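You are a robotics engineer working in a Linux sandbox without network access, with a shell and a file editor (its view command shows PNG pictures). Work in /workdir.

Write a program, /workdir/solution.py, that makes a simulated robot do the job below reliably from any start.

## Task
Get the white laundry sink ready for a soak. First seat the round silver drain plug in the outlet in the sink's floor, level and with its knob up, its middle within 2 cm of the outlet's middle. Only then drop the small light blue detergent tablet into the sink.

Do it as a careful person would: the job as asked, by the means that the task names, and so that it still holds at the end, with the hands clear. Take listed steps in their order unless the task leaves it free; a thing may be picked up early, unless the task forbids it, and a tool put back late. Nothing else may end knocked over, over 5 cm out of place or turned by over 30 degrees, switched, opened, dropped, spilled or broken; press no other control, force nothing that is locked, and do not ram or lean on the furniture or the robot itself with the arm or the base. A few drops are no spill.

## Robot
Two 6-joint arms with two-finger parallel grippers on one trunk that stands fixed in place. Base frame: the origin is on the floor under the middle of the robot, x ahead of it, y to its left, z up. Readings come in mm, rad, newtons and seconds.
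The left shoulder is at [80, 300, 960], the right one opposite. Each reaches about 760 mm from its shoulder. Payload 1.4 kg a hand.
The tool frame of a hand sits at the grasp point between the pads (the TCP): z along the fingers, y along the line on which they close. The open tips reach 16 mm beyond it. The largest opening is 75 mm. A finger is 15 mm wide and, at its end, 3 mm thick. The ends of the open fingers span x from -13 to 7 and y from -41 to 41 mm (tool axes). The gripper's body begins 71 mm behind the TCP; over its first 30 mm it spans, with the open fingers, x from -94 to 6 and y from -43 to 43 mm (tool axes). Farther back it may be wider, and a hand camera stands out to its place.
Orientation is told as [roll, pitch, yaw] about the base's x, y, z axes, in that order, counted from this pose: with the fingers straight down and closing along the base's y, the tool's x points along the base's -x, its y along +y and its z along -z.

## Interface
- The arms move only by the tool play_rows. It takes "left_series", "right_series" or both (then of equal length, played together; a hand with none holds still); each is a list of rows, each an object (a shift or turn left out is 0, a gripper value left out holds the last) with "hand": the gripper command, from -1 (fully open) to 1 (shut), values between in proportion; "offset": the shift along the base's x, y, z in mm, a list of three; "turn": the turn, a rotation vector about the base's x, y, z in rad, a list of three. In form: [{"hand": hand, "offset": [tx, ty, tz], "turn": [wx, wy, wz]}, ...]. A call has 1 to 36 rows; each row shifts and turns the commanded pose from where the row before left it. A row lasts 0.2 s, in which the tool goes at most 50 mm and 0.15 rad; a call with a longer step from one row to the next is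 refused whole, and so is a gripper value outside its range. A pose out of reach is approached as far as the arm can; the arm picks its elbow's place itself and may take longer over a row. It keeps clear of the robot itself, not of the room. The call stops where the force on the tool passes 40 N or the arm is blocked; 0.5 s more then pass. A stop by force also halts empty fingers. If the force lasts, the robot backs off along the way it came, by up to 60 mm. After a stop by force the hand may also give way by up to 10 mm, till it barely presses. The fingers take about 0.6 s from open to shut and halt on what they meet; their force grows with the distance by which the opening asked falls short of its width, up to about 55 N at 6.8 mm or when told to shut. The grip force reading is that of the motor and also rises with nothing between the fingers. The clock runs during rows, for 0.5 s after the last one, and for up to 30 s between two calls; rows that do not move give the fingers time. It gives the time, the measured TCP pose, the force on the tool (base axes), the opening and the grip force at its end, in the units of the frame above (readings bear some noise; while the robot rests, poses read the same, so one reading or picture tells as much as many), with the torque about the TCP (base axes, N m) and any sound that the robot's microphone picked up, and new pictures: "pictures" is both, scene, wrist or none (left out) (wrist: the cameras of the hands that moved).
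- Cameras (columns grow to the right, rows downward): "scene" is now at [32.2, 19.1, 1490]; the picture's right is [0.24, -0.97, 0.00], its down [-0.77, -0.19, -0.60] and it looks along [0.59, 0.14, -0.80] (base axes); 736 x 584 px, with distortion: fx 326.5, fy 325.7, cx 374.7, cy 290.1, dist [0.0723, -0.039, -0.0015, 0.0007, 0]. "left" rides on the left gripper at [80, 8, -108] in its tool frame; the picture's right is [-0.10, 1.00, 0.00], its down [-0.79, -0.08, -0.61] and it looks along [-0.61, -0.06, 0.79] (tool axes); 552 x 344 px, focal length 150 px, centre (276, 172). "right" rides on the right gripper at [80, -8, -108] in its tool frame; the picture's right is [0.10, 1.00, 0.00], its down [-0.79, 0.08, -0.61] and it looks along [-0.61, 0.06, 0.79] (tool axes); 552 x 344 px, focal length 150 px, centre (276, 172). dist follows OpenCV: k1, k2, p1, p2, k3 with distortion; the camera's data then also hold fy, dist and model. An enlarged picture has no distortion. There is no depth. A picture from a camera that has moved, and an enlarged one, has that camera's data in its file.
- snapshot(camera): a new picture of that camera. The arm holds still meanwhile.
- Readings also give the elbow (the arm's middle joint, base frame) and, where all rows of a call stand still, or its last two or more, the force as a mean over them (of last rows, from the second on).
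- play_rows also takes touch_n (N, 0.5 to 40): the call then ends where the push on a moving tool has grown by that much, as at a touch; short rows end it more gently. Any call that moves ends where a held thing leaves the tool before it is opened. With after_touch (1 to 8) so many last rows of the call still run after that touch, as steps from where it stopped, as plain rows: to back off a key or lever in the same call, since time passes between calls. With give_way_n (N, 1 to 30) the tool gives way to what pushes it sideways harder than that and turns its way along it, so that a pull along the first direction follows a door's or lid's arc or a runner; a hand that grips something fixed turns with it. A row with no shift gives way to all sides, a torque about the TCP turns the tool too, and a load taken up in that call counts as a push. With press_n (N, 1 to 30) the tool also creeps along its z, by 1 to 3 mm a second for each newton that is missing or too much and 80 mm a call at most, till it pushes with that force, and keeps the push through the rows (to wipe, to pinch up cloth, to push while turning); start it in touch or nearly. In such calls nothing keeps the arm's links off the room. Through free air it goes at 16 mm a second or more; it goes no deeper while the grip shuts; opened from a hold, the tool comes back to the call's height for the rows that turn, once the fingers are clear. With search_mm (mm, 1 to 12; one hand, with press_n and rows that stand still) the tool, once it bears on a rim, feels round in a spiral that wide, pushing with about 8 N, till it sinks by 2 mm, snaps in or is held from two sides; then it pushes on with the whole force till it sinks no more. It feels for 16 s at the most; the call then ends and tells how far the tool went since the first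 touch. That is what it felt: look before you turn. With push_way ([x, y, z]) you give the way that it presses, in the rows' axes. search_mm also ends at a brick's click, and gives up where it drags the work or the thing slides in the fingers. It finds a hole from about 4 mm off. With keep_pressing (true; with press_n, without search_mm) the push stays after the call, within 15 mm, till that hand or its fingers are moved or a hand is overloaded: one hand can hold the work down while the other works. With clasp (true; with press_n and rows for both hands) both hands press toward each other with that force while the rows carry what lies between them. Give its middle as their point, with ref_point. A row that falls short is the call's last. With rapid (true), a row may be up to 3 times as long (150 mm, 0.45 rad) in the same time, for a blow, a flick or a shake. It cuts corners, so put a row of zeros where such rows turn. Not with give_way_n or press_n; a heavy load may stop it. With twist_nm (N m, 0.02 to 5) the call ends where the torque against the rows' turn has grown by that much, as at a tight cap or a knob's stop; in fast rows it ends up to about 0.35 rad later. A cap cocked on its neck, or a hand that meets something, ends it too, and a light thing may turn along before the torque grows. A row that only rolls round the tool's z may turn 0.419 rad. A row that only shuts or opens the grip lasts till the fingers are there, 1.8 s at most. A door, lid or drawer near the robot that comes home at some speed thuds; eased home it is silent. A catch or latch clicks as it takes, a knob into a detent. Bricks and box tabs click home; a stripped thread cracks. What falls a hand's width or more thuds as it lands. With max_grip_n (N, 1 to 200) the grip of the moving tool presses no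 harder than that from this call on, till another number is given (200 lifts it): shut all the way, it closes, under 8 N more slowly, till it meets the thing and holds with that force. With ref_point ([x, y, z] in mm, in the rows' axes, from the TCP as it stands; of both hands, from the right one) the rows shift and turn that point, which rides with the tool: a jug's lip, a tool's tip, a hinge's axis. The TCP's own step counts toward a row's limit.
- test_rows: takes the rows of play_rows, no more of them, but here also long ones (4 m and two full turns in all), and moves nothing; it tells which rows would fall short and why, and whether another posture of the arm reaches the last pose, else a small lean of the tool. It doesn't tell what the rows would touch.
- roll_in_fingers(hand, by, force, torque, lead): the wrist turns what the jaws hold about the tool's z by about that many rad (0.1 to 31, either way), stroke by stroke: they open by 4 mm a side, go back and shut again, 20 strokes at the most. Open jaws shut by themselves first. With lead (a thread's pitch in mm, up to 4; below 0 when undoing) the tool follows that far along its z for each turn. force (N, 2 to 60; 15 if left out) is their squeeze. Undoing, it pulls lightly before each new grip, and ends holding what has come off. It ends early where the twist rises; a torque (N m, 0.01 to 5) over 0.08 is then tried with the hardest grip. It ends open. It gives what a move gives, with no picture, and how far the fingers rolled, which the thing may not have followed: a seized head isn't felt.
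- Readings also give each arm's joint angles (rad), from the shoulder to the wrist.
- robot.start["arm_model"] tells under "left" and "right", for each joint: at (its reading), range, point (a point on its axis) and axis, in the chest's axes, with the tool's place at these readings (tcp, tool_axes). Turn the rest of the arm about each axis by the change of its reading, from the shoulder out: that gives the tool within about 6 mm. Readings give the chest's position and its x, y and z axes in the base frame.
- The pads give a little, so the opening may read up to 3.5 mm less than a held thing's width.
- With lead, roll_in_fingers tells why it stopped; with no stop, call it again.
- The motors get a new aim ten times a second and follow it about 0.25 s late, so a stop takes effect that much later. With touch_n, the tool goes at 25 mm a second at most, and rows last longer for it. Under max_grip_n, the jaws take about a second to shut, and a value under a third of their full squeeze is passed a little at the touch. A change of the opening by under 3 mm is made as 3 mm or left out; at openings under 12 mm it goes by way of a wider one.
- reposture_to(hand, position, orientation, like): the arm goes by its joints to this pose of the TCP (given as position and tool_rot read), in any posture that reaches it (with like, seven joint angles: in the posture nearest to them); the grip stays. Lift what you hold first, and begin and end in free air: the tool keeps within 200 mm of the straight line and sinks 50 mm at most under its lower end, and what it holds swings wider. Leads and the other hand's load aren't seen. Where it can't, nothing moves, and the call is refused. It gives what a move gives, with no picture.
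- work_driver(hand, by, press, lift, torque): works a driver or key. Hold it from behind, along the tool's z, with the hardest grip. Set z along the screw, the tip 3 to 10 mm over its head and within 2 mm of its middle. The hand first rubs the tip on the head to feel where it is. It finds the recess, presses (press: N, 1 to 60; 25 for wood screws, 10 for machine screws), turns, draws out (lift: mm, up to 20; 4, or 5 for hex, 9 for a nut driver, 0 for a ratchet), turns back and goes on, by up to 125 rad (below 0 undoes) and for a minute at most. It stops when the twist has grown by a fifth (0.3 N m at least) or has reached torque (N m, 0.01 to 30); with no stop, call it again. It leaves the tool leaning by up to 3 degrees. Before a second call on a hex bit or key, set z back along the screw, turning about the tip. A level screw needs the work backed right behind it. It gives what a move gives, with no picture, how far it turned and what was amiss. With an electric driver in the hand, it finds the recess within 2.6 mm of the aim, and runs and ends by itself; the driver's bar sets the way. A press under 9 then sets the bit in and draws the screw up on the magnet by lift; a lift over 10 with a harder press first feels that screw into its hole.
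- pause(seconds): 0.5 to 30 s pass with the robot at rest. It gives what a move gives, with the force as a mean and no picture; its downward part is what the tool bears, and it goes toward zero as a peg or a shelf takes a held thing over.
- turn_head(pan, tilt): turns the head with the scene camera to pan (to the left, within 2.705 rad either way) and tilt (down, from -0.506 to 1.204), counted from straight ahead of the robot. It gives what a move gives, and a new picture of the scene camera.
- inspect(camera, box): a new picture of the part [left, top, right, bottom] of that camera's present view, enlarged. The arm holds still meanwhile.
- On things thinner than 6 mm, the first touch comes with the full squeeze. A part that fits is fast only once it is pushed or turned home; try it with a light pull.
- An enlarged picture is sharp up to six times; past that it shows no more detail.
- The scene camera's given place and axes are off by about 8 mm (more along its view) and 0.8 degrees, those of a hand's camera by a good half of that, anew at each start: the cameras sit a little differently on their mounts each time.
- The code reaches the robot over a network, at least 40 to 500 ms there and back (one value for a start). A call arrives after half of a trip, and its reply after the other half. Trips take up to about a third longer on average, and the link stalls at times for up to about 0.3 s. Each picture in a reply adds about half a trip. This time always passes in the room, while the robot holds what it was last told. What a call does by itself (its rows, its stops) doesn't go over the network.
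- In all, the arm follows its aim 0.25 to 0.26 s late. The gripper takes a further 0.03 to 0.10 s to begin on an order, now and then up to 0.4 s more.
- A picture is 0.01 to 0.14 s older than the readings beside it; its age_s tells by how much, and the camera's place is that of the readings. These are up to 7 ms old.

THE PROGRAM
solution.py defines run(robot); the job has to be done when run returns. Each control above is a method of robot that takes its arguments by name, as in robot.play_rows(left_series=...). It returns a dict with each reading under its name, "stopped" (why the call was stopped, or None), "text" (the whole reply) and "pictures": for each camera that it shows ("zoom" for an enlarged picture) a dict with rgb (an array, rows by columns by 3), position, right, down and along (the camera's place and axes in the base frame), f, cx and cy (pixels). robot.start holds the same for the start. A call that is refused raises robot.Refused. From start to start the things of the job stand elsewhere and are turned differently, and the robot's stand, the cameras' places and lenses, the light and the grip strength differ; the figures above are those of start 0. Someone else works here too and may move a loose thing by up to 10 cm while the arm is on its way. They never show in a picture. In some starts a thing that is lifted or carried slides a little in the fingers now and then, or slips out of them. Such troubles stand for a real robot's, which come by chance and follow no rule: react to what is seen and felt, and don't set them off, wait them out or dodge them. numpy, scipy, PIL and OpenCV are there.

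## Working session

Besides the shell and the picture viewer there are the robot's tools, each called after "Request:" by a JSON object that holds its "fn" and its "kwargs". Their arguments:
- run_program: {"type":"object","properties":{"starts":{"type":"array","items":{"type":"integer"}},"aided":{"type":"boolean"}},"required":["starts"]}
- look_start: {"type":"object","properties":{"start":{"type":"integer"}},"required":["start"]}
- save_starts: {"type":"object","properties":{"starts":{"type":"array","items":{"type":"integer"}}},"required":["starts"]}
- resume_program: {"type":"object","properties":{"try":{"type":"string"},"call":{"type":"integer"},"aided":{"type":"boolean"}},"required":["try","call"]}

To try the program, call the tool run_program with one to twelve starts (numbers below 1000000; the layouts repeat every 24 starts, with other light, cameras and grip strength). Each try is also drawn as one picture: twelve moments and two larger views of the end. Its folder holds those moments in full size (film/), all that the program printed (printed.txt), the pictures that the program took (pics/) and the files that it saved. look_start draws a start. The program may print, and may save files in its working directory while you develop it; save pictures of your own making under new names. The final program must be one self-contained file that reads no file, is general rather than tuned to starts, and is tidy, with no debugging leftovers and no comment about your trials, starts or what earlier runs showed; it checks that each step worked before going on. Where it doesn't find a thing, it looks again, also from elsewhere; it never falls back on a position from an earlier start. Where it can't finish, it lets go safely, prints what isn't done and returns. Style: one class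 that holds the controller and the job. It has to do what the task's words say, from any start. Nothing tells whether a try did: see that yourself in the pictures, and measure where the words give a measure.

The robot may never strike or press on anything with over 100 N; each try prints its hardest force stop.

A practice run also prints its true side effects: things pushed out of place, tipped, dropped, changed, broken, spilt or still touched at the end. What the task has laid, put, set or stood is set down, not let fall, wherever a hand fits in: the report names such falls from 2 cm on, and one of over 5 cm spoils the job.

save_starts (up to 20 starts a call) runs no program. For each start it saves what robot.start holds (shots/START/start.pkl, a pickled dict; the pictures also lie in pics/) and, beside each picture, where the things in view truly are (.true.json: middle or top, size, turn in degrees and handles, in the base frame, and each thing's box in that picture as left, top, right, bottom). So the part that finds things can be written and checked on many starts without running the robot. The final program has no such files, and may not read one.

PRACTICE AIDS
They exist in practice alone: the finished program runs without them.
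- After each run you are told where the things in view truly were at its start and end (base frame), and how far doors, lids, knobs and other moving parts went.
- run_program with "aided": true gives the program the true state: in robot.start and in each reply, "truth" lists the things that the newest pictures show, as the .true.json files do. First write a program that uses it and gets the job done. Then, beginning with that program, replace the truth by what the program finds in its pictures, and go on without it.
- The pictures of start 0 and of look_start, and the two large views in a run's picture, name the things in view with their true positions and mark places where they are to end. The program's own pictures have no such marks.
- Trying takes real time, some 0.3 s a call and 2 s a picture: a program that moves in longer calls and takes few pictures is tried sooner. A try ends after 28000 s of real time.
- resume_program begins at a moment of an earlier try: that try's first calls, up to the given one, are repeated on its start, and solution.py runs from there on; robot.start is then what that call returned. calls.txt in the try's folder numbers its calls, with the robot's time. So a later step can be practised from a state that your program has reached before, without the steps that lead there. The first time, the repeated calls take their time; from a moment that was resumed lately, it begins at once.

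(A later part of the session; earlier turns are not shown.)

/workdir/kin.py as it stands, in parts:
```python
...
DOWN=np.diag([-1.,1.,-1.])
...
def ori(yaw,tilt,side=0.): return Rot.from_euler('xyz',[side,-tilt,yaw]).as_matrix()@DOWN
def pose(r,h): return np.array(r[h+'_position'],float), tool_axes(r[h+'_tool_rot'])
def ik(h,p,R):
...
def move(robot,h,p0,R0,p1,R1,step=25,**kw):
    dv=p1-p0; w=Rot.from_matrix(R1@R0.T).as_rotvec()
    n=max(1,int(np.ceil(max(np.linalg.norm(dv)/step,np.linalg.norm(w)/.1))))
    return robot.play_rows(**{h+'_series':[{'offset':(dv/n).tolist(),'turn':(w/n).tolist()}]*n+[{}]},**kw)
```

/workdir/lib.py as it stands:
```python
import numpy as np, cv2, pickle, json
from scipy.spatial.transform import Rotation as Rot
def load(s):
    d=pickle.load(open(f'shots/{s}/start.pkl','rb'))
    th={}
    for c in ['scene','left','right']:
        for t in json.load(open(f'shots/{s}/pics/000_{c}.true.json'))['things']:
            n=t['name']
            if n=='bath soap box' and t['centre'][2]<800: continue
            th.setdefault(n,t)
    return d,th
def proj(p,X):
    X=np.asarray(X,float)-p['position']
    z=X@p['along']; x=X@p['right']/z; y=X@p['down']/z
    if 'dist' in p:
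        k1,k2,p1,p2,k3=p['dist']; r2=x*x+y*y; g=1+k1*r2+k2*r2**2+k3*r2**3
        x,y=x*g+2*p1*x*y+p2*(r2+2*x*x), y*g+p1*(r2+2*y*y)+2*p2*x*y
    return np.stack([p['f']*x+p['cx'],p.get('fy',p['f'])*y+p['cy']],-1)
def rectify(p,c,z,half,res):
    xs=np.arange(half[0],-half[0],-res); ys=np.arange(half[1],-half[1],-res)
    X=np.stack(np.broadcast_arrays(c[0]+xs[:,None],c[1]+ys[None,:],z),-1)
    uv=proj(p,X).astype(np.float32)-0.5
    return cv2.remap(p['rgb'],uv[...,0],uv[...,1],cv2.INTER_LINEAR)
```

```bash
cd /workdir; cat > t6.py <<'E'
from lib import *
from kin import *
def spheres(h,p,R,opening=75):
    q=ik(h,p,R); az=q[0]; base=np.array([60.,300. if h=='left' else -300.,960.])
    er=np.array([np.cos(az),np.sin(az),0]); en=np.array([-np.sin(az),np.cos(az),0]); ez=np.array([0,0,1.])
    d=lambda a:np.sin(a)*er+np.cos(a)*ez
    S=base+20*er; E=S+264*d(q[1]); f=d(q[1]+q[2]); up=d(q[1]+q[2]-np.pi/2); K=E+60*up; J4=K+245*f; J5=J4+73.8*d(q[1]+q[2]+q[3]); n5=d(q[1]+q[2]+q[3]-np.pi/2)
    out=[]
    for t in(.3,.5,.7,.85):
        out.append((S+t*(E-S),38))
    for s in(-1,1): out+= [(E+s*18*en,38),(K+s*18*en+45*f,30)]
    for t in(.35,.5,.65,.8): out.append((K+t*245*f,30))
    out+=[(J4,42),(J5+12*n5,40),(J5+40*n5,30)]
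    T=lambda x,y,z:p+R@np.array([x,y,z],float)
    out+=[(T(-44,0,-135),32),(T(-44,0,-105),32),(T(88,8 if h=='left' else -8,-116),20),(T(30,0,-120),10)]
    for s in(-1,1):
        w=opening/2
        out+=[(T(-3,s*(w+2),12),5),(T(-10,s*(w+6),-15),11),(T(-22,s*(w+14),-42),20),(T(-22,s*(w+18),-72),22),(T(-66,s*(w+18),-78),22),(T(-80,s*25,-80),18)]
    return out
if __name__=='__main__':
  L=dict(pickle.load(open('runs/004_start24/log.pkl','rb')))
  ims=[]
  for k in 'aefl':
    p=L[k+'_s']['pictures']['zoom']; im=np.ascontiguousarray((255*(p['rgb']/255.)**.5).astype(np.uint8)); tp,R=pose(L[k],'left')
    for c,r in spheres('left',tp+[-2,14,0],R):
        u=proj(p,c); cv2.circle(im,(int(u[0]),int(u[1])),int(r*p['f']/((c-p['position'])@p['along'])),(255,0,0),1)
    ims.append(im)
  cv2.imwrite('pics/a.png',np.vstack([np.hstack(ims[:2]),np.hstack(ims[2:])])[...,::-1])
E
python3 t6.py
```

```text
(no output)
```

View /workdir/pics/a.png

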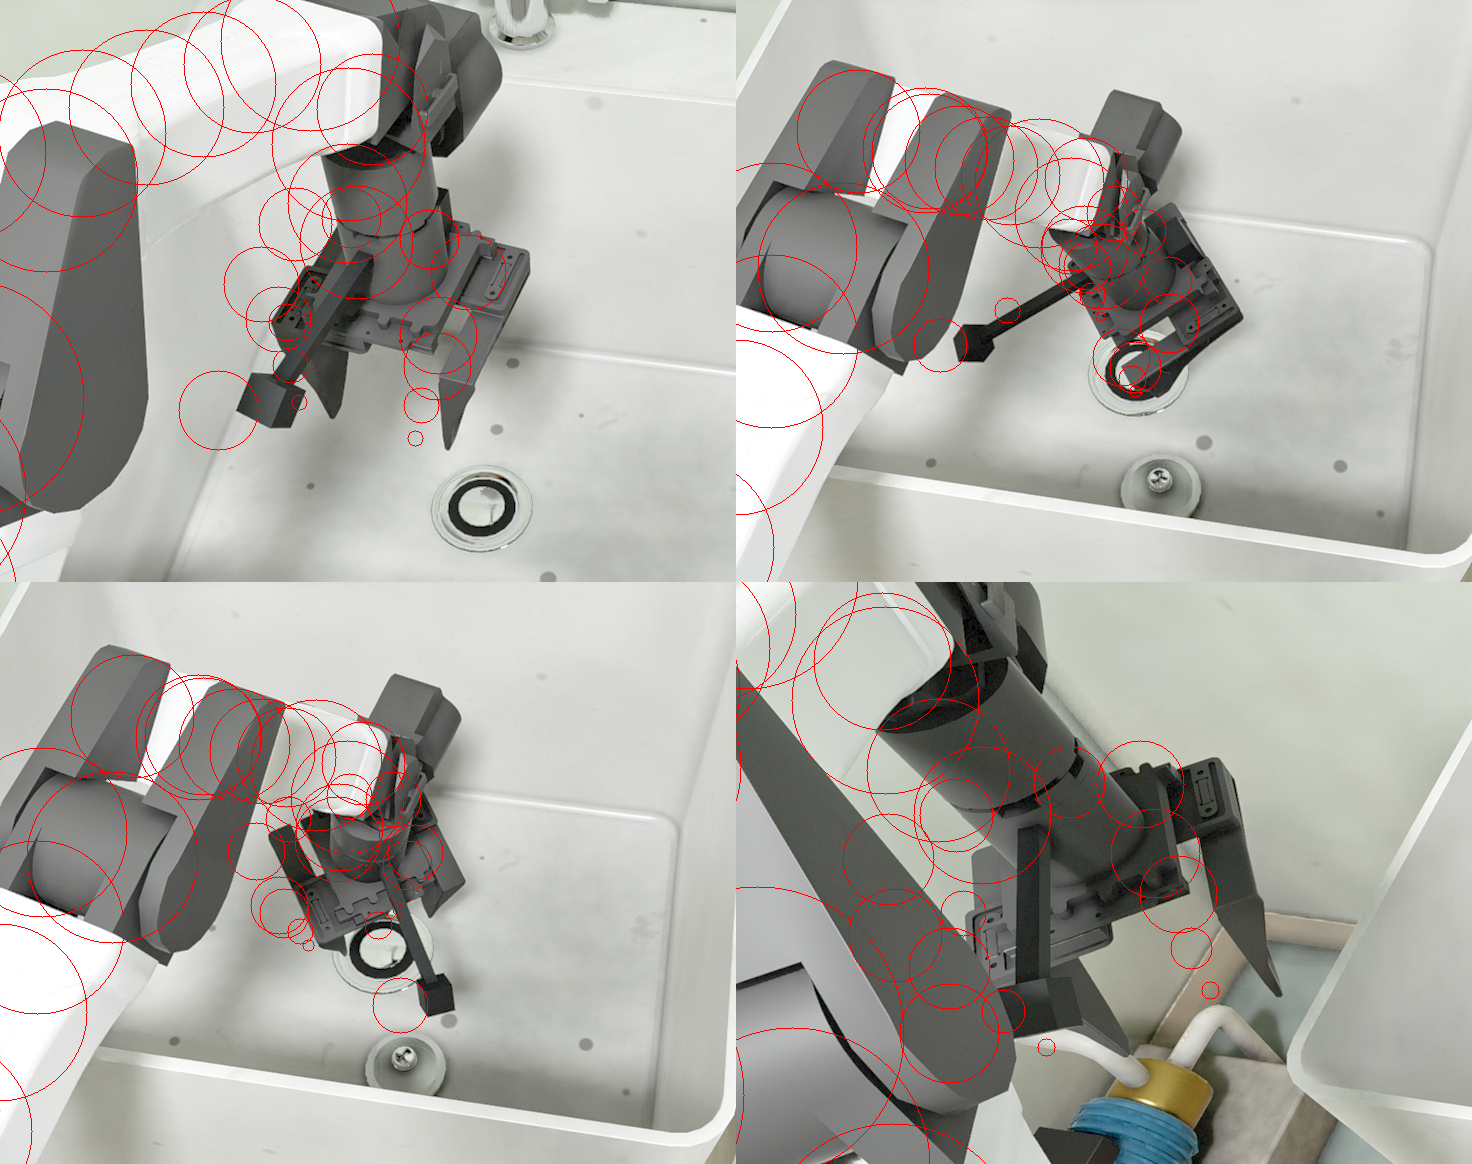

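```bash
cd /workdir; sed -i 's/tp+\[-2,14,0\]/tp+[6,-9,-3]/' t6.py; python3 t6.py
```

```text
(no output)
```

View /workdir/pics/a.png

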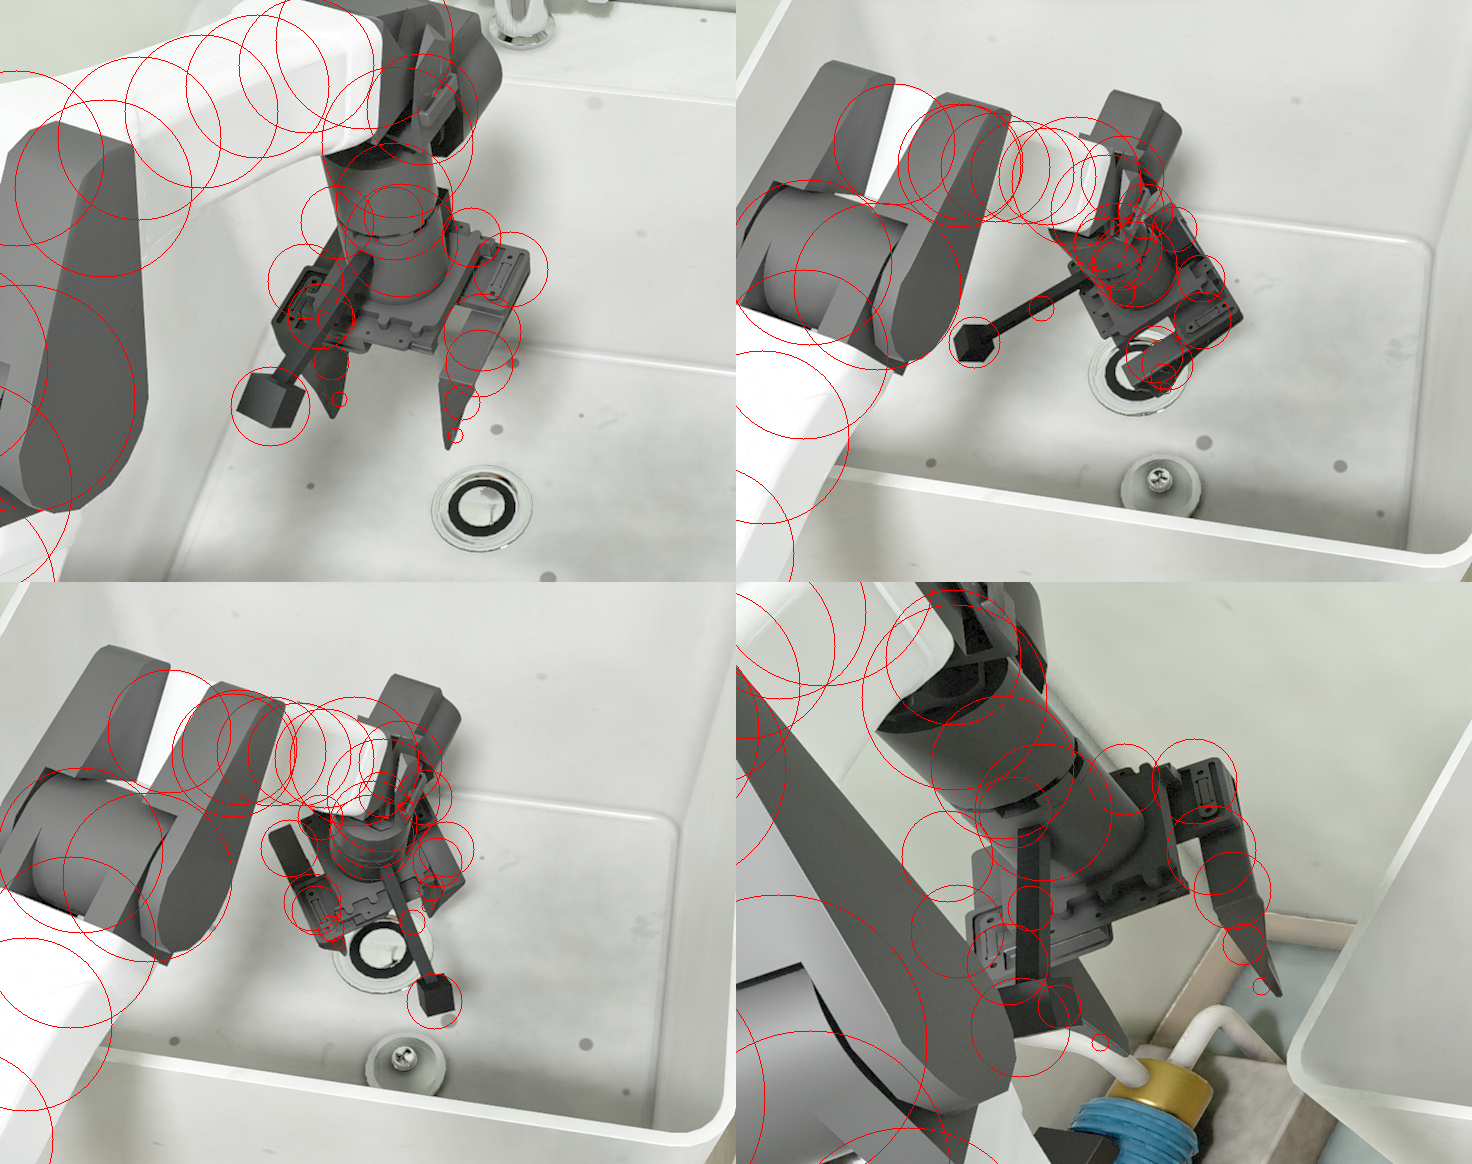

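```bash
cd /workdir; cat > t7.py <<'E'
from lib import *
from kin import *
def arm(h,P,R,opening):
    base=np.array([60.,300. if h=='left' else -300.,960.]); ez=np.array([0,0,1.])
    W=P+R@np.array([-44.,0,-166.7])-base
    az=np.arctan2(W[:,1],W[:,0]); er=np.c_[np.cos(az),np.sin(az),0*az]; en=np.cross(ez,er)
    dot=lambda a,b:(a*b).sum(-1)
    z=R[:,:,2]; pitch=np.arctan2(dot(z,er),z[:,2])%(2*np.pi); q5=np.arcsin(dot(z,en))
    r=dot(W,er)-20-73.8*np.sin(pitch); hh=W[:,2]-73.8*np.cos(pitch)
    D=np.hypot(r,hh); a,b=264.,252.3
    e=np.arccos(np.clip((D*D-a*a-b*b)/(2*a*b),-1,1)); q2=np.arctan2(r,hh)-np.arctan2(b*np.sin(e),a+b*np.cos(e)); q3=e+.240
    d=lambda a:np.sin(a)[:,None]*er+np.cos(a)[:,None]*ez
    x5=d(pitch+np.pi/2); q6=np.arctan2(dot(np.cross(x5,R[:,:,0]),z),dot(x5,R[:,:,0])); q4=pitch-q2-q3
    S=base+20*er; E=S+264*d(q2); f=d(q2+q3); K=E+60*d(q2+q3-np.pi/2); J4=K+245*f; J5=J4+73.8*d(pitch); n5=-x5
    out=[(S+t*(E-S),36) for t in(.6,.8)]
    for s in(-1,1): out+= [(E+s*16*en,37),(K+s*16*en+40*f,32)]
    for t in(.35,.5,.65,.8): out.append((K+t*245*f,30))
    out+=[(J4,42),(J5+10*n5,40),(J5+50*n5,34)]
    T=lambda x,y,z:P+R@np.array([x,y,z],float)
    out+=[(T(-44,0,-135),32),(T(-44,0,-105),32),(T(88,8 if h=='left' else -8,-116),19),(T(30,0,-120),10)]
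    w=opening/2
    for s in(-1,1):
        out+=[(T(-8,s*(w+5),-12),10),(T(-22,s*(w+14),-42),20),(T(-22,s*(w+18),-72),22),(T(-66,s*(w+18),-78),22),(T(-80,s*25,-80),18)]
    C=np.stack([o[0] for o in out],1); rad=np.array([o[1] for o in out])
    slack=np.minimum.reduce([1.536-abs(q4),1.536-abs(q5),2.06-abs(q6),2.06-q2])
    return C,rad,a+b-D,slack
def sdf(C,c):
    x,y,z=C[...,0]-c[0],C[...,1]-c[1],C[...,2]
    t=np.clip((z-550)/300,0,1)*20
    qx,qy=abs(x)-(217+t+4-40),abs(y)-(252+t+4-40)
    s=np.hypot(np.maximum(qx,0),np.maximum(qy,0))+np.minimum(np.maximum(qx,qy),0)-40
    return np.minimum(np.hypot(np.maximum(abs(s)-4,0),np.maximum(z-855,0)),z-550)
if __name__=='__main__':
  g=np.radians(np.stack(np.meshgrid(np.arange(-140,101,5),np.arange(-20,56,2.5),[0],indexing='ij'),-1).reshape(-1,3))
  R=Rot.from_euler('xyz',np.c_[g[:,2],-g[:,1],g[:,0]]).as_matrix()@DOWN
  def table(p,c,h='left'):
    C,rad,reach,slack=arm(h,np.array([p[0],p[1],574.]),R,40)
    cl=(sdf(C,c)-rad); 
    return cl.min(1),reach,slack,cl.argmin(1)
  for s in range(24):
    d,th=load(s); c=th['laundry sink inside']['top']; txt=''
    for p in (th['plug']['centre'],th['laundry sink plug hole']['top']):
        cl,reach,slack,who=table(p,c); ok=(reach>3)&(slack>.05)&(cl>8)
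        if not ok.any(): txt+=f' NONE {cl[(reach>0)&(slack>0)].max() if (reach>0).any() else reach.max()}'; continue
        txt+=f'   {p[:2]} tilt {np.degrees(g[ok,1].min()):.0f}..{np.degrees(g[ok,1].max()):.0f} yaw {np.degrees(g[ok,0].min()):.0f}..{np.degrees(g[ok,0].max()):.0f}'
    print(s,txt)
E
python3 t7.py
```

```text
0    [463.0, 156.0] tilt -20..50 yaw -140..100   [575.0, 200.0] tilt -20..50 yaw -130..100
1    [461.0, 137.0] tilt -20..50 yaw -140..100   [575.0, 150.0] tilt -20..50 yaw -135..100
2    [586.0, 107.0] tilt 22..50 yaw -80..40   [575.0, 150.0] tilt -20..50 yaw -135..100
3    [671.0, 119.0] tilt 48..50 yaw -35..5   [625.0, 150.0] tilt 30..50 yaw -65..40
4    [588.0, 73.0] tilt 28..50 yaw -80..35   [625.0, 150.0] tilt 30..50 yaw -65..40
5    [587.0, 104.0] tilt 22..50 yaw -80..40   [575.0, 150.0] tilt -20..50 yaw -135..100
6    [406.0, 155.0] tilt -20..50 yaw -135..100   [575.0, 250.0] tilt -20..50 yaw -125..100
7    [590.0, 44.0] tilt 30..50 yaw -75..25   [575.0, 100.0] tilt -20..50 yaw -85..100
8    [539.0, 132.0] tilt -20..50 yaw -140..100   [575.0, 150.0] tilt -20..50 yaw -135..100
9    [551.0, 146.0] tilt -20..50 yaw -140..100   [575.0, 150.0] tilt -20..50 yaw -135..100
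10    [620.0, 1.0] tilt 45..50 yaw -50..-10   [575.0, 150.0] tilt -20..50 yaw -135..100
11    [561.0, 75.0] tilt -20..50 yaw -90..95   [625.0, 150.0] tilt 30..50 yaw -65..40
12    [482.0, 112.0] tilt -20..50 yaw -140..100   [575.0, 150.0] tilt -20..50 yaw -135..100
13    [497.0, 71.0] tilt -20..50 yaw -140..95   [575.0, 150.0] tilt -20..50 yaw -135..100
14    [485.0, -36.0] tilt -20..50 yaw -105..85   [575.0, 100.0] tilt -20..50 yaw -85..100
15    [630.0, 52.0] tilt 40..50 yaw -55..10   [575.0, 200.0] tilt -20..50 yaw -130..100
16    [587.0, -47.0] tilt 45..50 yaw -55..-15   [575.0, 150.0] tilt -20..50 yaw -135..100
17    [502.0, 93.0] tilt -20..50 yaw -140..95   [625.0, 150.0] tilt 30..50 yaw -65..40
18    [607.0, 57.0] tilt 32..50 yaw -70..20   [575.0, 150.0] tilt -20..50 yaw -135..100
19    [576.0, 162.0] tilt -20..50 yaw -135..100   [575.0, 200.0] tilt -20..50 yaw -130..100
20    [519.0, 132.0] tilt -20..50 yaw -140..100   [625.0, 100.0] tilt 32..50 yaw -65..25
21    [536.0, 72.0] tilt -20..50 yaw -140..95   [575.0, 150.0] tilt -20..50 yaw -135..100
22    [405.0, -61.0] tilt 35..50 yaw -130..-80   [575.0, 150.0] tilt -20..50 yaw -135..100
23    [553.0, 156.0] tilt -20..50 yaw -140..100   [625.0, 200.0] tilt 28..50 yaw -65..45
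```

```bash
cd /workdir; cat > t8.py <<'E'
from t7 import *
def grid(sides):
    g=np.radians(np.stack(np.meshgrid(np.arange(-180,180,7.5),np.arange(-40,53,4),sides,indexing='ij'),-1).reshape(-1,3))
    return g,Rot.from_euler('xyz',np.c_[g[:,2],-g[:,1],g[:,0]]).as_matrix()@DOWN
g,R=grid([0]); g2,R2=grid([-15,0,15])
def best(p,c,g,R):
    P=np.array([p[0],p[1],572.])-R@np.array([-2,0,8.])
    C,rad,reach,slack=arm('left',P,R,38)
    cl=(sdf(C,c)-rad); cl[:,[15,20]]+=6
    cl=cl.min(1); ok=(reach>2)&(slack>.05)
    return cl[ok].max() if ok.any() else -99
for c in [(545,150),(595,100),(545,250)]:
    print(c)
    for dx in (180,140,100,60,20,-60,-100,-140,-160,-180):
        print(str(dx).rjust(4),' '.join('%3d'%best((c[0]+dx,c[1]+dy),c,g,R) for dy in (215,190,150,100,0,-100,-150,-190,-215)),'  | ',' '.join('%3d'%best((c[0]+dx,c[1]+dy),c,g2,R2) for dy in (215,190,150,100,0,-100,-150,-190,-215)))
E
python3 t8.py
cat > t9.py <<'E'
from lib import *
from kin import *
np.set_printoptions(precision=3,suppress=True,linewidth=150)
for run in ['004_start0','004_start24']:
    L=dict(pickle.load(open(f'runs/{run}/log.pkl','rb')))
    plug=np.array([463,156,563.])
    cm={'a':([440,200,880],ori(-.2,0)),'b':([480,200,720],ori(-.2,0)),'c':([580,200,720],ori(-.2,.5)),'d':([560,200,640],ori(-.2,.5)),'e':([540,180,640],ori(-1.,.35)),'f':([540,180,640],ori(.6,.35)),'g':([490,160,620],ori(-.2,.1)),'h':(plug+[0,0,30],ori(-.3,0)),'i':(plug+[30,-10,40],ori(-.3,.3)),'j':([480,200,720],ori(-.2,0)),'k':([420,200,900],ori(-.2,0))}
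    last=ik('left',*pose(L['start'],'left'))
    for k,(p,R) in cm.items():
        qc=ik('left',np.array(p,float),R); qm=ik('left',*pose(L[k],'left'))
        print(k,'moved',qm-last,'lag',qc-qm); last=qm
E
python3 t9.py
```

```text
(545, 150)
 180 -99 -99 -99 -99 -99 -99 -99 -99 -99   |  -99 -99  -2 -99 -99 -99 -99 -99 -99
 140  11  25  31  30  25 -99 -99 -99 -99   |   11  25  31  30  25 -99 -99 -99 -99
 100  19  30  32  32  31  25   3 -99 -99   |   20  30  32  32  31  25   8 -99 -99
  60  25  31  32  32  32  32  31  23   6   |   25  31  32  32  32  32  31  23  10
  20  30  32  32  32  32  32  32  31  25   |   30  32  32  32  32  32  32  31  25
 -60  30  32  32  32  32  32  32  32  30   |   30  32  32  32  32  32  32  32  30
-100  30  32  32  32  32  32  32  32  30   |   30  32  32  32  32  32  32  32  30
-140  28  28  30  32  32  32  32  31  29   |   28  28  30  32  32  32  32  31  29
-160  24  27  29  29  29  27  30  30  25   |   24  27  29  29  29  27  30  30  25
-180  24  25  25  25  24  24  24  22  20   |   24  25  25  25  24  24  24  22  20
(595, 100)
 180 -99 -99 -99 -99 -99 -99 -99 -99 -99   |  -99 -99 -99 -99 -99 -99 -99 -99 -99
 140 -99 -99 -99 -99 -99 -99 -99 -99 -99   |  -99 -99 -99 -99 -99 -99 -99 -99 -99
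 100   5  18  25  23 -99 -99 -99 -99 -99   |    7  23  25  23  -1 -99 -99 -99 -99
  60  14  27  32  31  30 -99 -99 -99 -99   |   19  27  32  31  30 -99 -99 -99 -99
  20  25  31  32  32  32  30   4 -99 -99   |   25  31  32  32  32  30   5 -99 -99
 -60  30  32  32  32  32  32  31  15   0   |   30  32  32  32  32  32  31  15   1
-100  30  32  32  32  32  32  32  17   6   |   30  32  32  32  32  32  32  19   7
-140  28  27  30  32  32  32  31  17   8   |   28  27  30  32  32  32  31  17   8
-160  24  27  29  29  27  27  27  15   6   |   24  27  29  29  27  27  27  16   6
-180  19  23  22  22  22  19  14   7   1   |   19  23  22  22  22  19  14  10   3
(545, 250)
 180 -99 -99 -99 -99 -99 -99 -99 -99 -99   |  -99 -99 -99 -99 -99 -99 -99 -99 -99
 140   8  22  30  30  30  25   7 -99 -99   |   11  25  30  30  30  25  11 -99 -99
 100  19  30  32  32  32  31  31  28  14   |   20  30  32  32  32  31  31  28  15
  60  26  31  32  32  32  32  32  31  25   |   26  31  32  32  32  32  32  31  25
  20  30  32  32  32  32  32  32  31  30   |   30  32  32  32  32  32  32  31  30
 -60  30  32  32  32  32  32  32  32  30   |   30  32  32  32  32  32  32  32  30
-100  30  32  32  32  32  32  32  32  30   |   30  32  32  32  32  32  32  32  30
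-140  28  31  31  32  32  32  32  31  29   |   28  31  31  32  32  32  32  31  29
-160  24  27  29  29  29  29  27  27  25   |   24  27  29  29  29  29  27  27  25
-180  24  25  25  25  25  24  24  24  24   |   24  25  25  25  25  24  24  24  24
a moved [-0.251  0.209 -0.316  0.098 -0.002 -0.053] lag [-0.002  0.016 -0.016  0.015 -0.003 -0.003]
b moved [ 0.02   0.406 -0.084 -0.313 -0.001  0.016] lag [-0.001  0.011 -0.005 -0.001 -0.002  0.002]
c moved [ 0.036 -0.04   0.168 -0.607 -0.001  0.041] lag [ 0.005 -0.014  0.001 -0.003 -0.006  0.002]
d moved [-0.005  0.128  0.069 -0.221  0.003 -0.002] lag [ 0.002  0.015  0.004 -0.011 -0.005 -0.003]
e moved [-0.019  0.066 -0.196  0.368 -0.243  0.739] lag [-0.004  0.012 -0.01   0.014 -0.004  0.002]
f moved [-0.05   0.008 -0.021  0.043  0.499 -1.579] lag [-0.001  0.013 -0.01   0.007  0.004 -0.005]
g moved [-0.038  0.072 -0.068  0.125 -0.241  0.72 ] lag [-0.002  0.015 -0.01   0.007 -0.009  0.006]
h moved [-0.03   0.089 -0.053  0.071 -0.015  0.073] lag [-0.003  0.02  -0.022  0.007 -0.005  0.002]
i moved [-0.003 -0.132  0.324 -0.468  0.008  0.001] lag [-0.004 -0.014 -0.007  0.001 -0.001 -0.   ]
j moved [ 0.104 -0.168 -0.213  0.678 -0.01   0.011] lag [ 0.004 -0.011 -0.015  0.009 -0.004 -0.001]
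k moved [-0.026 -0.494  0.135  0.357 -0.    -0.03 ] lag [-0.003 -0.014 -0.003  0.001 -0.003 -0.004]
a moved [-0.248  0.221 -0.335  0.11   0.    -0.05 ] lag [-0.004  0.007 -0.001  0.004  0.002 -0.005]
b moved [ 0.015  0.403 -0.08  -0.314  0.002  0.011] lag [ 0.002  0.005  0.007 -0.012  0.     0.005]
c moved [ 0.043 -0.047  0.175 -0.609 -0.002  0.044] lag [ 0.001 -0.013  0.006 -0.011 -0.003  0.001]
d moved [-0.004  0.137  0.067 -0.232  0.001 -0.002] lag [-0.003  0.007  0.011 -0.008  0.    -0.004]
e moved [-0.025  0.054 -0.183  0.367 -0.235  0.735] lag [-0.004  0.017 -0.017  0.017 -0.007  0.005]
f moved [-0.046  0.014 -0.035  0.048  0.494 -1.573] lag [-0.005  0.012 -0.003  0.005  0.008 -0.006]
g moved [-0.038  0.071 -0.062  0.125 -0.243  0.727] lag [-0.006  0.015 -0.008  0.006 -0.003 -0.003]
h moved [-0.033  0.09  -0.056  0.068 -0.008  0.063] lag [-0.004  0.019 -0.018  0.008 -0.005  0.003]
i moved [-0.004 -0.135  0.323 -0.463  0.006  0.003] lag [-0.003 -0.013 -0.001 -0.002  0.001 -0.001]
j moved [ 0.107 -0.165 -0.212  0.678 -0.009  0.009] lag [ 0.002 -0.013 -0.01   0.006 -0.002  0.   ]
k moved [-0.021 -0.492  0.143  0.346 -0.    -0.022] lag [-0.01  -0.017 -0.006  0.009 -0.002 -0.011]
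```

```bash
cd /workdir; cat > explore2.py <<'E'
import pickle
def run(robot):
    log=[]
    def keep(tag,r):
        log.append((tag,{k:v for k,v in r.items() if k not in('text',)})); return r
    def z(tag,cam,box): return keep(tag,robot.inspect(camera=cam,box=box))
    def proj(p,X):
        X=np.asarray(X,float)-p['position']; zz=X@p['along']
        return np.array([p['f']*(X@p['right'])/zz+p['cx'],p['f']*(X@p['down'])/zz+p['cy']])
    keep('start',robot.start)
    T={t['name']:t for t in robot.start['truth']}
    hole=np.array(T['laundry sink plug hole']['top']); plug=np.array(T['plug']['centre']); c=hole-[30,0,0]
    r=keep('head',robot.turn_head(pan=0.1,tilt=0.95)); sc=r['pictures']['scene']
    def around(tag,cam,p,X,w):
        u=proj(p,X); W,H=p['rgb'].shape[1],p['rgb'].shape[0]; hh=w*H/W
        u=np.clip(u,[w,hh],[W-w,H-hh])
        return z(tag,cam,[int(u[0]-w),int(u[1]-hh),int(u[0]+w),int(u[1]+hh)])
    around('floor','scene',sc,hole,110)
    around('sink','scene',sc,hole+[0,-100,260],260)
    around('tower','scene',sc,c+[80,-530,310],130)
    cmd=pose(r,'left')
    def go(tag,p,R,pics=True,w=70):
        nonlocal cmd
        p=np.array(p,float)
        r=keep(tag,move(robot,'left',*cmd,p,R,pictures='wrist' if pics else 'none')); cmd=(p,R); log[-1][1]['cmd']=cmd
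        if r['stopped'] or 'out of reach' in r['text']: print(tag,r['stopped'],[l for l in r['text'].split('\n') if 'reach' in l])
        if pics:
            pic=r['pictures']['left']
            around(tag+'_p','left',pic,plug,w); around(tag+'_o','left',pic,hole,w)
        return r
    r=go('a',[c[0]-110,c[1]+60,880],ori(0,0),w=40)
    around('a_all','left',r['pictures']['left'],c,120)
    r=go('b',[c[0]-80,c[1]-90,720],ori(-.3,0.05),w=50)
    az=np.arctan2(plug[1]-300,plug[0]-60); far=np.hypot(plug[1]-300,plug[0]-60)>600
    R=ori(az,np.radians(46 if far else 30)); back=np.array([np.cos(az),np.sin(az),0])
    r=go('c',plug+[0,0,130]-20*back,R,w=60)
    z('c_tips','left',[215,120,345,200])
    around('c_s','scene',sc,plug+[-120,60,200],170)
    r=go('d',plug+[0,0,70]-10*back,R,w=60)
    for k in range(0,60,5):
        t=robot.test_rows(left_series=[{'offset':(back*k+[0,0,-60]).tolist()}]); q=ik('left',cmd[0]+back*k+[0,0,-60],R)
        if 'short' in t['text']: print(k,None if q is None else q[2].round(3),t['text'][:130]); break
        last=q
    print('last ok q3',last if last is None else last[2])
    r=go('e',plug+[0,0,45]-10*back,R,w=60)
    p=cmd[0]
    for i,d in enumerate([[0,0,6]]*4+[[0,0,-6]]*4+[[0,3,0]]*3+[[0,-3,0]]*3+[[-4,0,0]]*3+[[4,0,0]]*3):
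        p=p+d; go(f's{i}',p,R,pics=False)
    r=go('f',plug+[0,0,130]-20*back,R,pics=False)
    r=go('g',[c[0]-80,c[1]+30,760],ori(-.1,0.1),w=50)
    r=go('h',[c[0]-110,c[1]+60,900],ori(0,0),pics=False)
    cmd=pose(r,'right'); p=np.array([c[0]-90,c[1]-440,990.]); R=ori(0,.35)
    r=keep('r',move(robot,'right',*cmd,p,R,pictures='both')); cmd=(p,R)
    T.update({t['name']:t for t in r['truth']}); tab=np.array(T['detergent tablet']['centre'])
    around('r_t','right',r['pictures']['right'],tab,40); z('r_tips','right',[207,120,337,200])
    p=tab+[-15,0,55]; R=ori(0,.7)
    r=keep('r2',move(robot,'right',*cmd,p,R,pictures='both')); cmd=(p,R)
    around('r2_t','right',r['pictures']['right'],tab,50)
    pickle.dump(log,open('log.pkl','wb'))
E
cat kin.py explore2.py > solution.py
```

```text
(no output)
```

Request:
{"fn": "run_program", "kwargs": {"starts": [10,11,9], "aided": true}}

```text
start 10: the program ran to its end; ended at 43 s after 58 calls; force stops 0; side effects: none; picture: runs/005_start10/film.png
truly, at the start (base frame, mm): plug middle [620.0, 1.0, 563.0], turned -173.0 degrees; laundry sink plug hole top [575.0, 150.0, 550.0], turned -90.0 degrees; detergent tablet middle [655.0, -336.0, 868.0], turned -48.0 degrees; laundry sink inside top [545.0, 150.0, 550.0], turned -90.0 degrees; bath soap box middle [560.0, -508.0, 875.0], turned -90.0 degrees; pink tower drawer middle [597.0, -380.0, 729.0], slid to 0.0 (shut 0.0, open 281.0); bath soap box middle [612.0, -281.0, 681.0], turned -91.0 degrees; bath soap box middle [610.0, -378.0, 681.0], turned -88.0 degrees; lantern switch middle [705.0, -310.0, 889.0], turned to -0.0 degrees (shut 0.0, open 50.0); bath soap box middle [678.0, -281.0, 681.0], turned -88.0 degrees; bath soap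 box middle [676.0, -377.0, 681.0], turned -90.0 degrees; emergency lantern middle [760.0, -310.0, 980.0], turned -90.0 degrees; green tower drawer middle [597.0, -380.0, 521.0], slid to 0.0 (shut 0.0, open 281.0)
truly, at the end (base frame, mm): plug middle [620.0, 1.0, 563.0], turned -173.0 degrees; laundry sink plug hole top [575.0, 150.0, 550.0], turned -90.0 degrees; detergent tablet middle [655.0, -336.0, 868.0], turned -48.0 degrees; laundry sink inside top [545.0, 150.0, 550.0], turned -90.0 degrees; lantern switch middle [705.0, -310.0, 889.0], turned to -0.0 degrees (shut 0.0, open 50.0); emergency lantern middle [760.0, -310.0, 980.0], turned -90.0 degrees; bath soap box middle [560.0, -508.0, 875.0], turned -90.0 degrees; pink tower drawer middle [597.0, -380.0, 729.0], slid to 0.0 (shut 0.0, open 281.0); emergency lantern cord middle [833.0, -446.0, 928.0]; bath soap box middle [610.0, -378.0, 681.0], turned -88.0 degrees; bath soap box middle [612.0, -281.0, 681.0], turned -91.0 degrees; bath soap box middle [612.0, -474.0, 681.0], turned -91.0 degrees; emergency lantern plug middle [881.0, -480.0, 1080.0], turned -90.0 degrees; green tower drawer middle [597.0, -380.0, 521.0], slid to 0.0 (shut 0.0, open 281.0); tap spout middle [769.0, 150.0, 1130.0], turned to 0.0 degrees (shut 0.0, open 60.0); hot tap middle [847.0, 214.0, 931.0], turned to 0.0 degrees (shut 0.0, open 85.0)
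truly, parts that move: pink tower drawer slides from 0 (shut) to 281 (open) mm: 0 at the start, 0 to 0 on the way, 0 at the end; lantern switch turns from 0 (shut) to 50 (open) degrees: -0 at the start, -0 to -0 on the way, -0 at the end; green tower drawer slides from 0 (shut) to 281 (open) mm: 0 at the start, 0 to 0 on the way, 0 at the end; hot tap turns from 0 (shut) to 85 (open) degrees: 0 at the start, 0 to 0 on the way, 0 at the end; tap spout turns from 0 (shut) to 60 (open) degrees: 0 at the start, 0 to 0 on the way, 0 at the end; cold tap turns from 0 (shut) to 85 (open) degrees: 0 at the start, 0 to 0 on the way, 0 at the end
25 None left hand would fall short: row 1 (row 1: the arm is stretched; short by 7.0 mm and 0.0 rad; no clear posture reaches the last pos
last ok q3 None

start 11: the program ran to its end; ended at 51 s after 64 calls; force stops 0; side effects: none; picture: runs/005_start11/film.png
truly, at the start (base frame, mm): plug middle [561.0, 75.0, 563.0], turned -113.0 degrees; laundry sink plug hole top [625.0, 150.0, 550.0], turned -90.0 degrees; detergent tablet middle [673.0, -326.0, 868.0], turned -158.0 degrees; laundry sink inside top [595.0, 150.0, 550.0], turned -90.0 degrees; bath soap box middle [610.0, -423.0, 875.0], turned -90.0 degrees; pink tower drawer middle [647.0, -380.0, 729.0], slid to 0.0 (shut 0.0, open 281.0); bath soap box middle [662.0, -281.0, 681.0], turned -91.0 degrees; lantern switch middle [755.0, -310.0, 889.0], turned to -0.0 degrees (shut 0.0, open 50.0); emergency lantern middle [810.0, -310.0, 980.0], turned -90.0 degrees; bath soap box middle [794.0, -283.0, 681.0], turned -89.0 degrees; green tower drawer middle [647.0, -380.0, 521.0], slid to 0.0 (shut 0.0, open 281.0)
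truly, at the end (base frame, mm): plug middle [530.0, 127.0, 563.0], turned -114.0 degrees; laundry sink plug hole top [625.0, 150.0, 550.0], turned -90.0 degrees; detergent tablet middle [673.0, -326.0, 868.0], turned -158.0 degrees; laundry sink inside top [595.0, 150.0, 550.0], turned -90.0 degrees; lantern switch middle [755.0, -310.0, 889.0], turned to -0.0 degrees (shut 0.0, open 50.0); bath soap box middle [610.0, -423.0, 875.0], turned -90.0 degrees; emergency lantern middle [810.0, -310.0, 980.0], turned -90.0 degrees; pink tower drawer middle [647.0, -380.0, 729.0], slid to 0.0 (shut 0.0, open 281.0); bath soap box middle [662.0, -281.0, 681.0], turned -91.0 degrees; bath soap box middle [660.0, -378.0, 681.0], turned -88.0 degrees; emergency lantern cord middle [883.0, -446.0, 928.0]; bath soap box middle [662.0, -474.0, 681.0], turned -91.0 degrees; emergency lantern plug middle [931.0, -480.0, 1080.0], turned -90.0 degrees; green tower drawer middle [647.0, -380.0, 521.0], slid to 0.0 (shut 0.0, open 281.0); tap spout middle [819.0, 150.0, 1130.0], turned to 0.0 degrees (shut 0.0, open 60.0); hot tap middle [897.0, 214.0, 931.0], turned to 0.0 degrees (shut 0.0, open 85.0)
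truly, parts that move: pink tower drawer slides from 0 (shut) to 281 (open) mm: 0 at the start, 0 to 0 on the way, 0 at the end; lantern switch turns from 0 (shut) to 50 (open) degrees: -0 at the start, -0 to -0 on the way, -0 at the end; green tower drawer slides from 0 (shut) to 281 (open) mm: 0 at the start, 0 to 0 on the way, 0 at the end; hot tap turns from 0 (shut) to 85 (open) degrees: 0 at the start, 0 to 0 on the way, 0 at the end; tap spout turns from 0 (shut) to 60 (open) degrees: 0 at the start, 0 to 0 on the way, 0 at the end; cold tap turns from 0 (shut) to 85 (open) degrees: 0 at the start, 0 to 0 on the way, 0 at the end
b None ["left hand out of reach, approached as far as the arm can: row 9 (row 9: the arm can't take that pose from this posture; short by 23.0 mm and 0.035 rad)"]
last ok q3 None

start 9: the program ran to its end; ended at 69 s after 64 calls; force stops 0; side effects: none; picture: runs/005_start9/film.png
truly, at the start (base frame, mm): plug middle [551.0, 146.0, 563.0], turned -33.0 degrees; laundry sink plug hole top [575.0, 150.0, 550.0], turned -90.0 degrees; laundry sink inside top [545.0, 150.0, 550.0], turned -90.0 degrees; bath soap box middle [560.0, -487.0, 875.0], turned -90.0 degrees; pink tower drawer middle [597.0, -380.0, 729.0], slid to 0.0 (shut 0.0, open 281.0); bath soap box middle [612.0, -281.0, 681.0], turned -91.0 degrees; bath soap box middle [610.0, -378.0, 681.0], turned -88.0 degrees; lantern switch middle [705.0, -310.0, 889.0], turned to -0.0 degrees (shut 0.0, open 50.0); bath soap box middle [678.0, -281.0, 681.0], turned -88.0 degrees; bath soap box middle [676.0, -377.0, 681.0], turned -90.0 degrees; emergency lantern middle [760.0, -310.0, 980.0], turned -90.0 degrees; green tower drawer middle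 [597.0, -380.0, 521.0], slid to 0.0 (shut 0.0, open 281.0)
truly, at the end (base frame, mm): plug middle [551.0, 146.0, 563.0], turned -33.0 degrees; laundry sink plug hole top [575.0, 150.0, 550.0], turned -90.0 degrees; detergent tablet middle [527.0, -364.0, 868.0], turned -92.0 degrees; laundry sink inside top [545.0, 150.0, 550.0], turned -90.0 degrees; bath soap box middle [560.0, -487.0, 875.0], turned -90.0 degrees; lantern switch middle [705.0, -310.0, 889.0], turned to -0.0 degrees (shut 0.0, open 50.0); pink tower drawer middle [597.0, -380.0, 729.0], slid to 0.0 (shut 0.0, open 281.0); emergency lantern middle [760.0, -310.0, 980.0], turned -90.0 degrees; bath soap box middle [610.0, -378.0, 681.0], turned -88.0 degrees; bath soap box middle [612.0, -281.0, 681.0], turned -91.0 degrees; bath soap box middle [612.0, -474.0, 681.0], turned -91.0 degrees; bath soap box middle [676.0, -377.0, 681.0], turned -90.0 degrees; bath soap box middle [678.0, -281.0, 681.0], turned -88.0 degrees; bath soap box middle [676.0, -474.0, 681.0], turned -93.0 degrees; emergency lantern cord middle [833.0, -446.0, 928.0]; emergency lantern plug middle [881.0, -480.0, 1080.0], turned -90.0 degrees
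truly, parts that move: pink tower drawer slides from 0 (shut) to 281 (open) mm: 0 at the start, 0 to 0 on the way, 0 at the end; lantern switch turns from 0 (shut) to 50 (open) degrees: -0 at the start, -0 to -0 on the way, -0 at the end; green tower drawer slides from 0 (shut) to 281 (open) mm: 0 at the start, 0 to 0 on the way, 0 at the end; hot tap turns from 0 (shut) to 85 (open) degrees: 0 at the start, 0 to 0 on the way, 0 at the end; tap spout turns from 0 (shut) to 60 (open) degrees: 0 at the start, 0 to 0 on the way, 0 at the end; cold tap turns from 0 (shut) to 85 (open) degrees: 0 at the start, 0 to 0 on the way, 0 at the end
last ok q3 0.9564680709978958
```

```bash
cd /workdir; cat > t2.py <<'E'
from lib import *
rows=[]
for run in ('005_start10','005_start11','005_start9'):
    L=dict(pickle.load(open(f'runs/{run}/log.pkl','rb')))
    rows.append([L[k]['pictures']['zoom']['rgb'] for k in ('a_all','b_p','c_p','e_p')])
    if run=='005_start11':
        for k in L:
            for t in L[k].get('truth',[]):
                if t['name']=='plug' and k in('start','a','b','c','d','e','f','g'): print(k,t['centre'],L[k].get('left_position'))
m=np.vstack([np.hstack([r[i] for r in rows]) for i in range(4)])
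cv2.imwrite('pics/a.png',m[...,::-1])
E
python3 t2.py
```

```text
start [561.0, 75.0, 563.0] [397.2, 300.5, 885.5]
a [561.0, 75.0, 563.0] [484.6, 211.4, 883.4]
b [561.0, 75.0, 563.0] [513.6, 71.2, 744.5]
c [561.0, 75.0, 563.0] [523.6, 102.9, 693.8]
d [561.0, 75.0, 563.0] [544.5, 93.5, 651.4]
e [530.0, 127.0, 563.0] [545.5, 92.6, 627.5]
f [530.0, 127.0, 563.0] [535.9, 96.5, 703.0]
g [530.0, 127.0, 563.0] [511.3, 193.2, 779.1]
```

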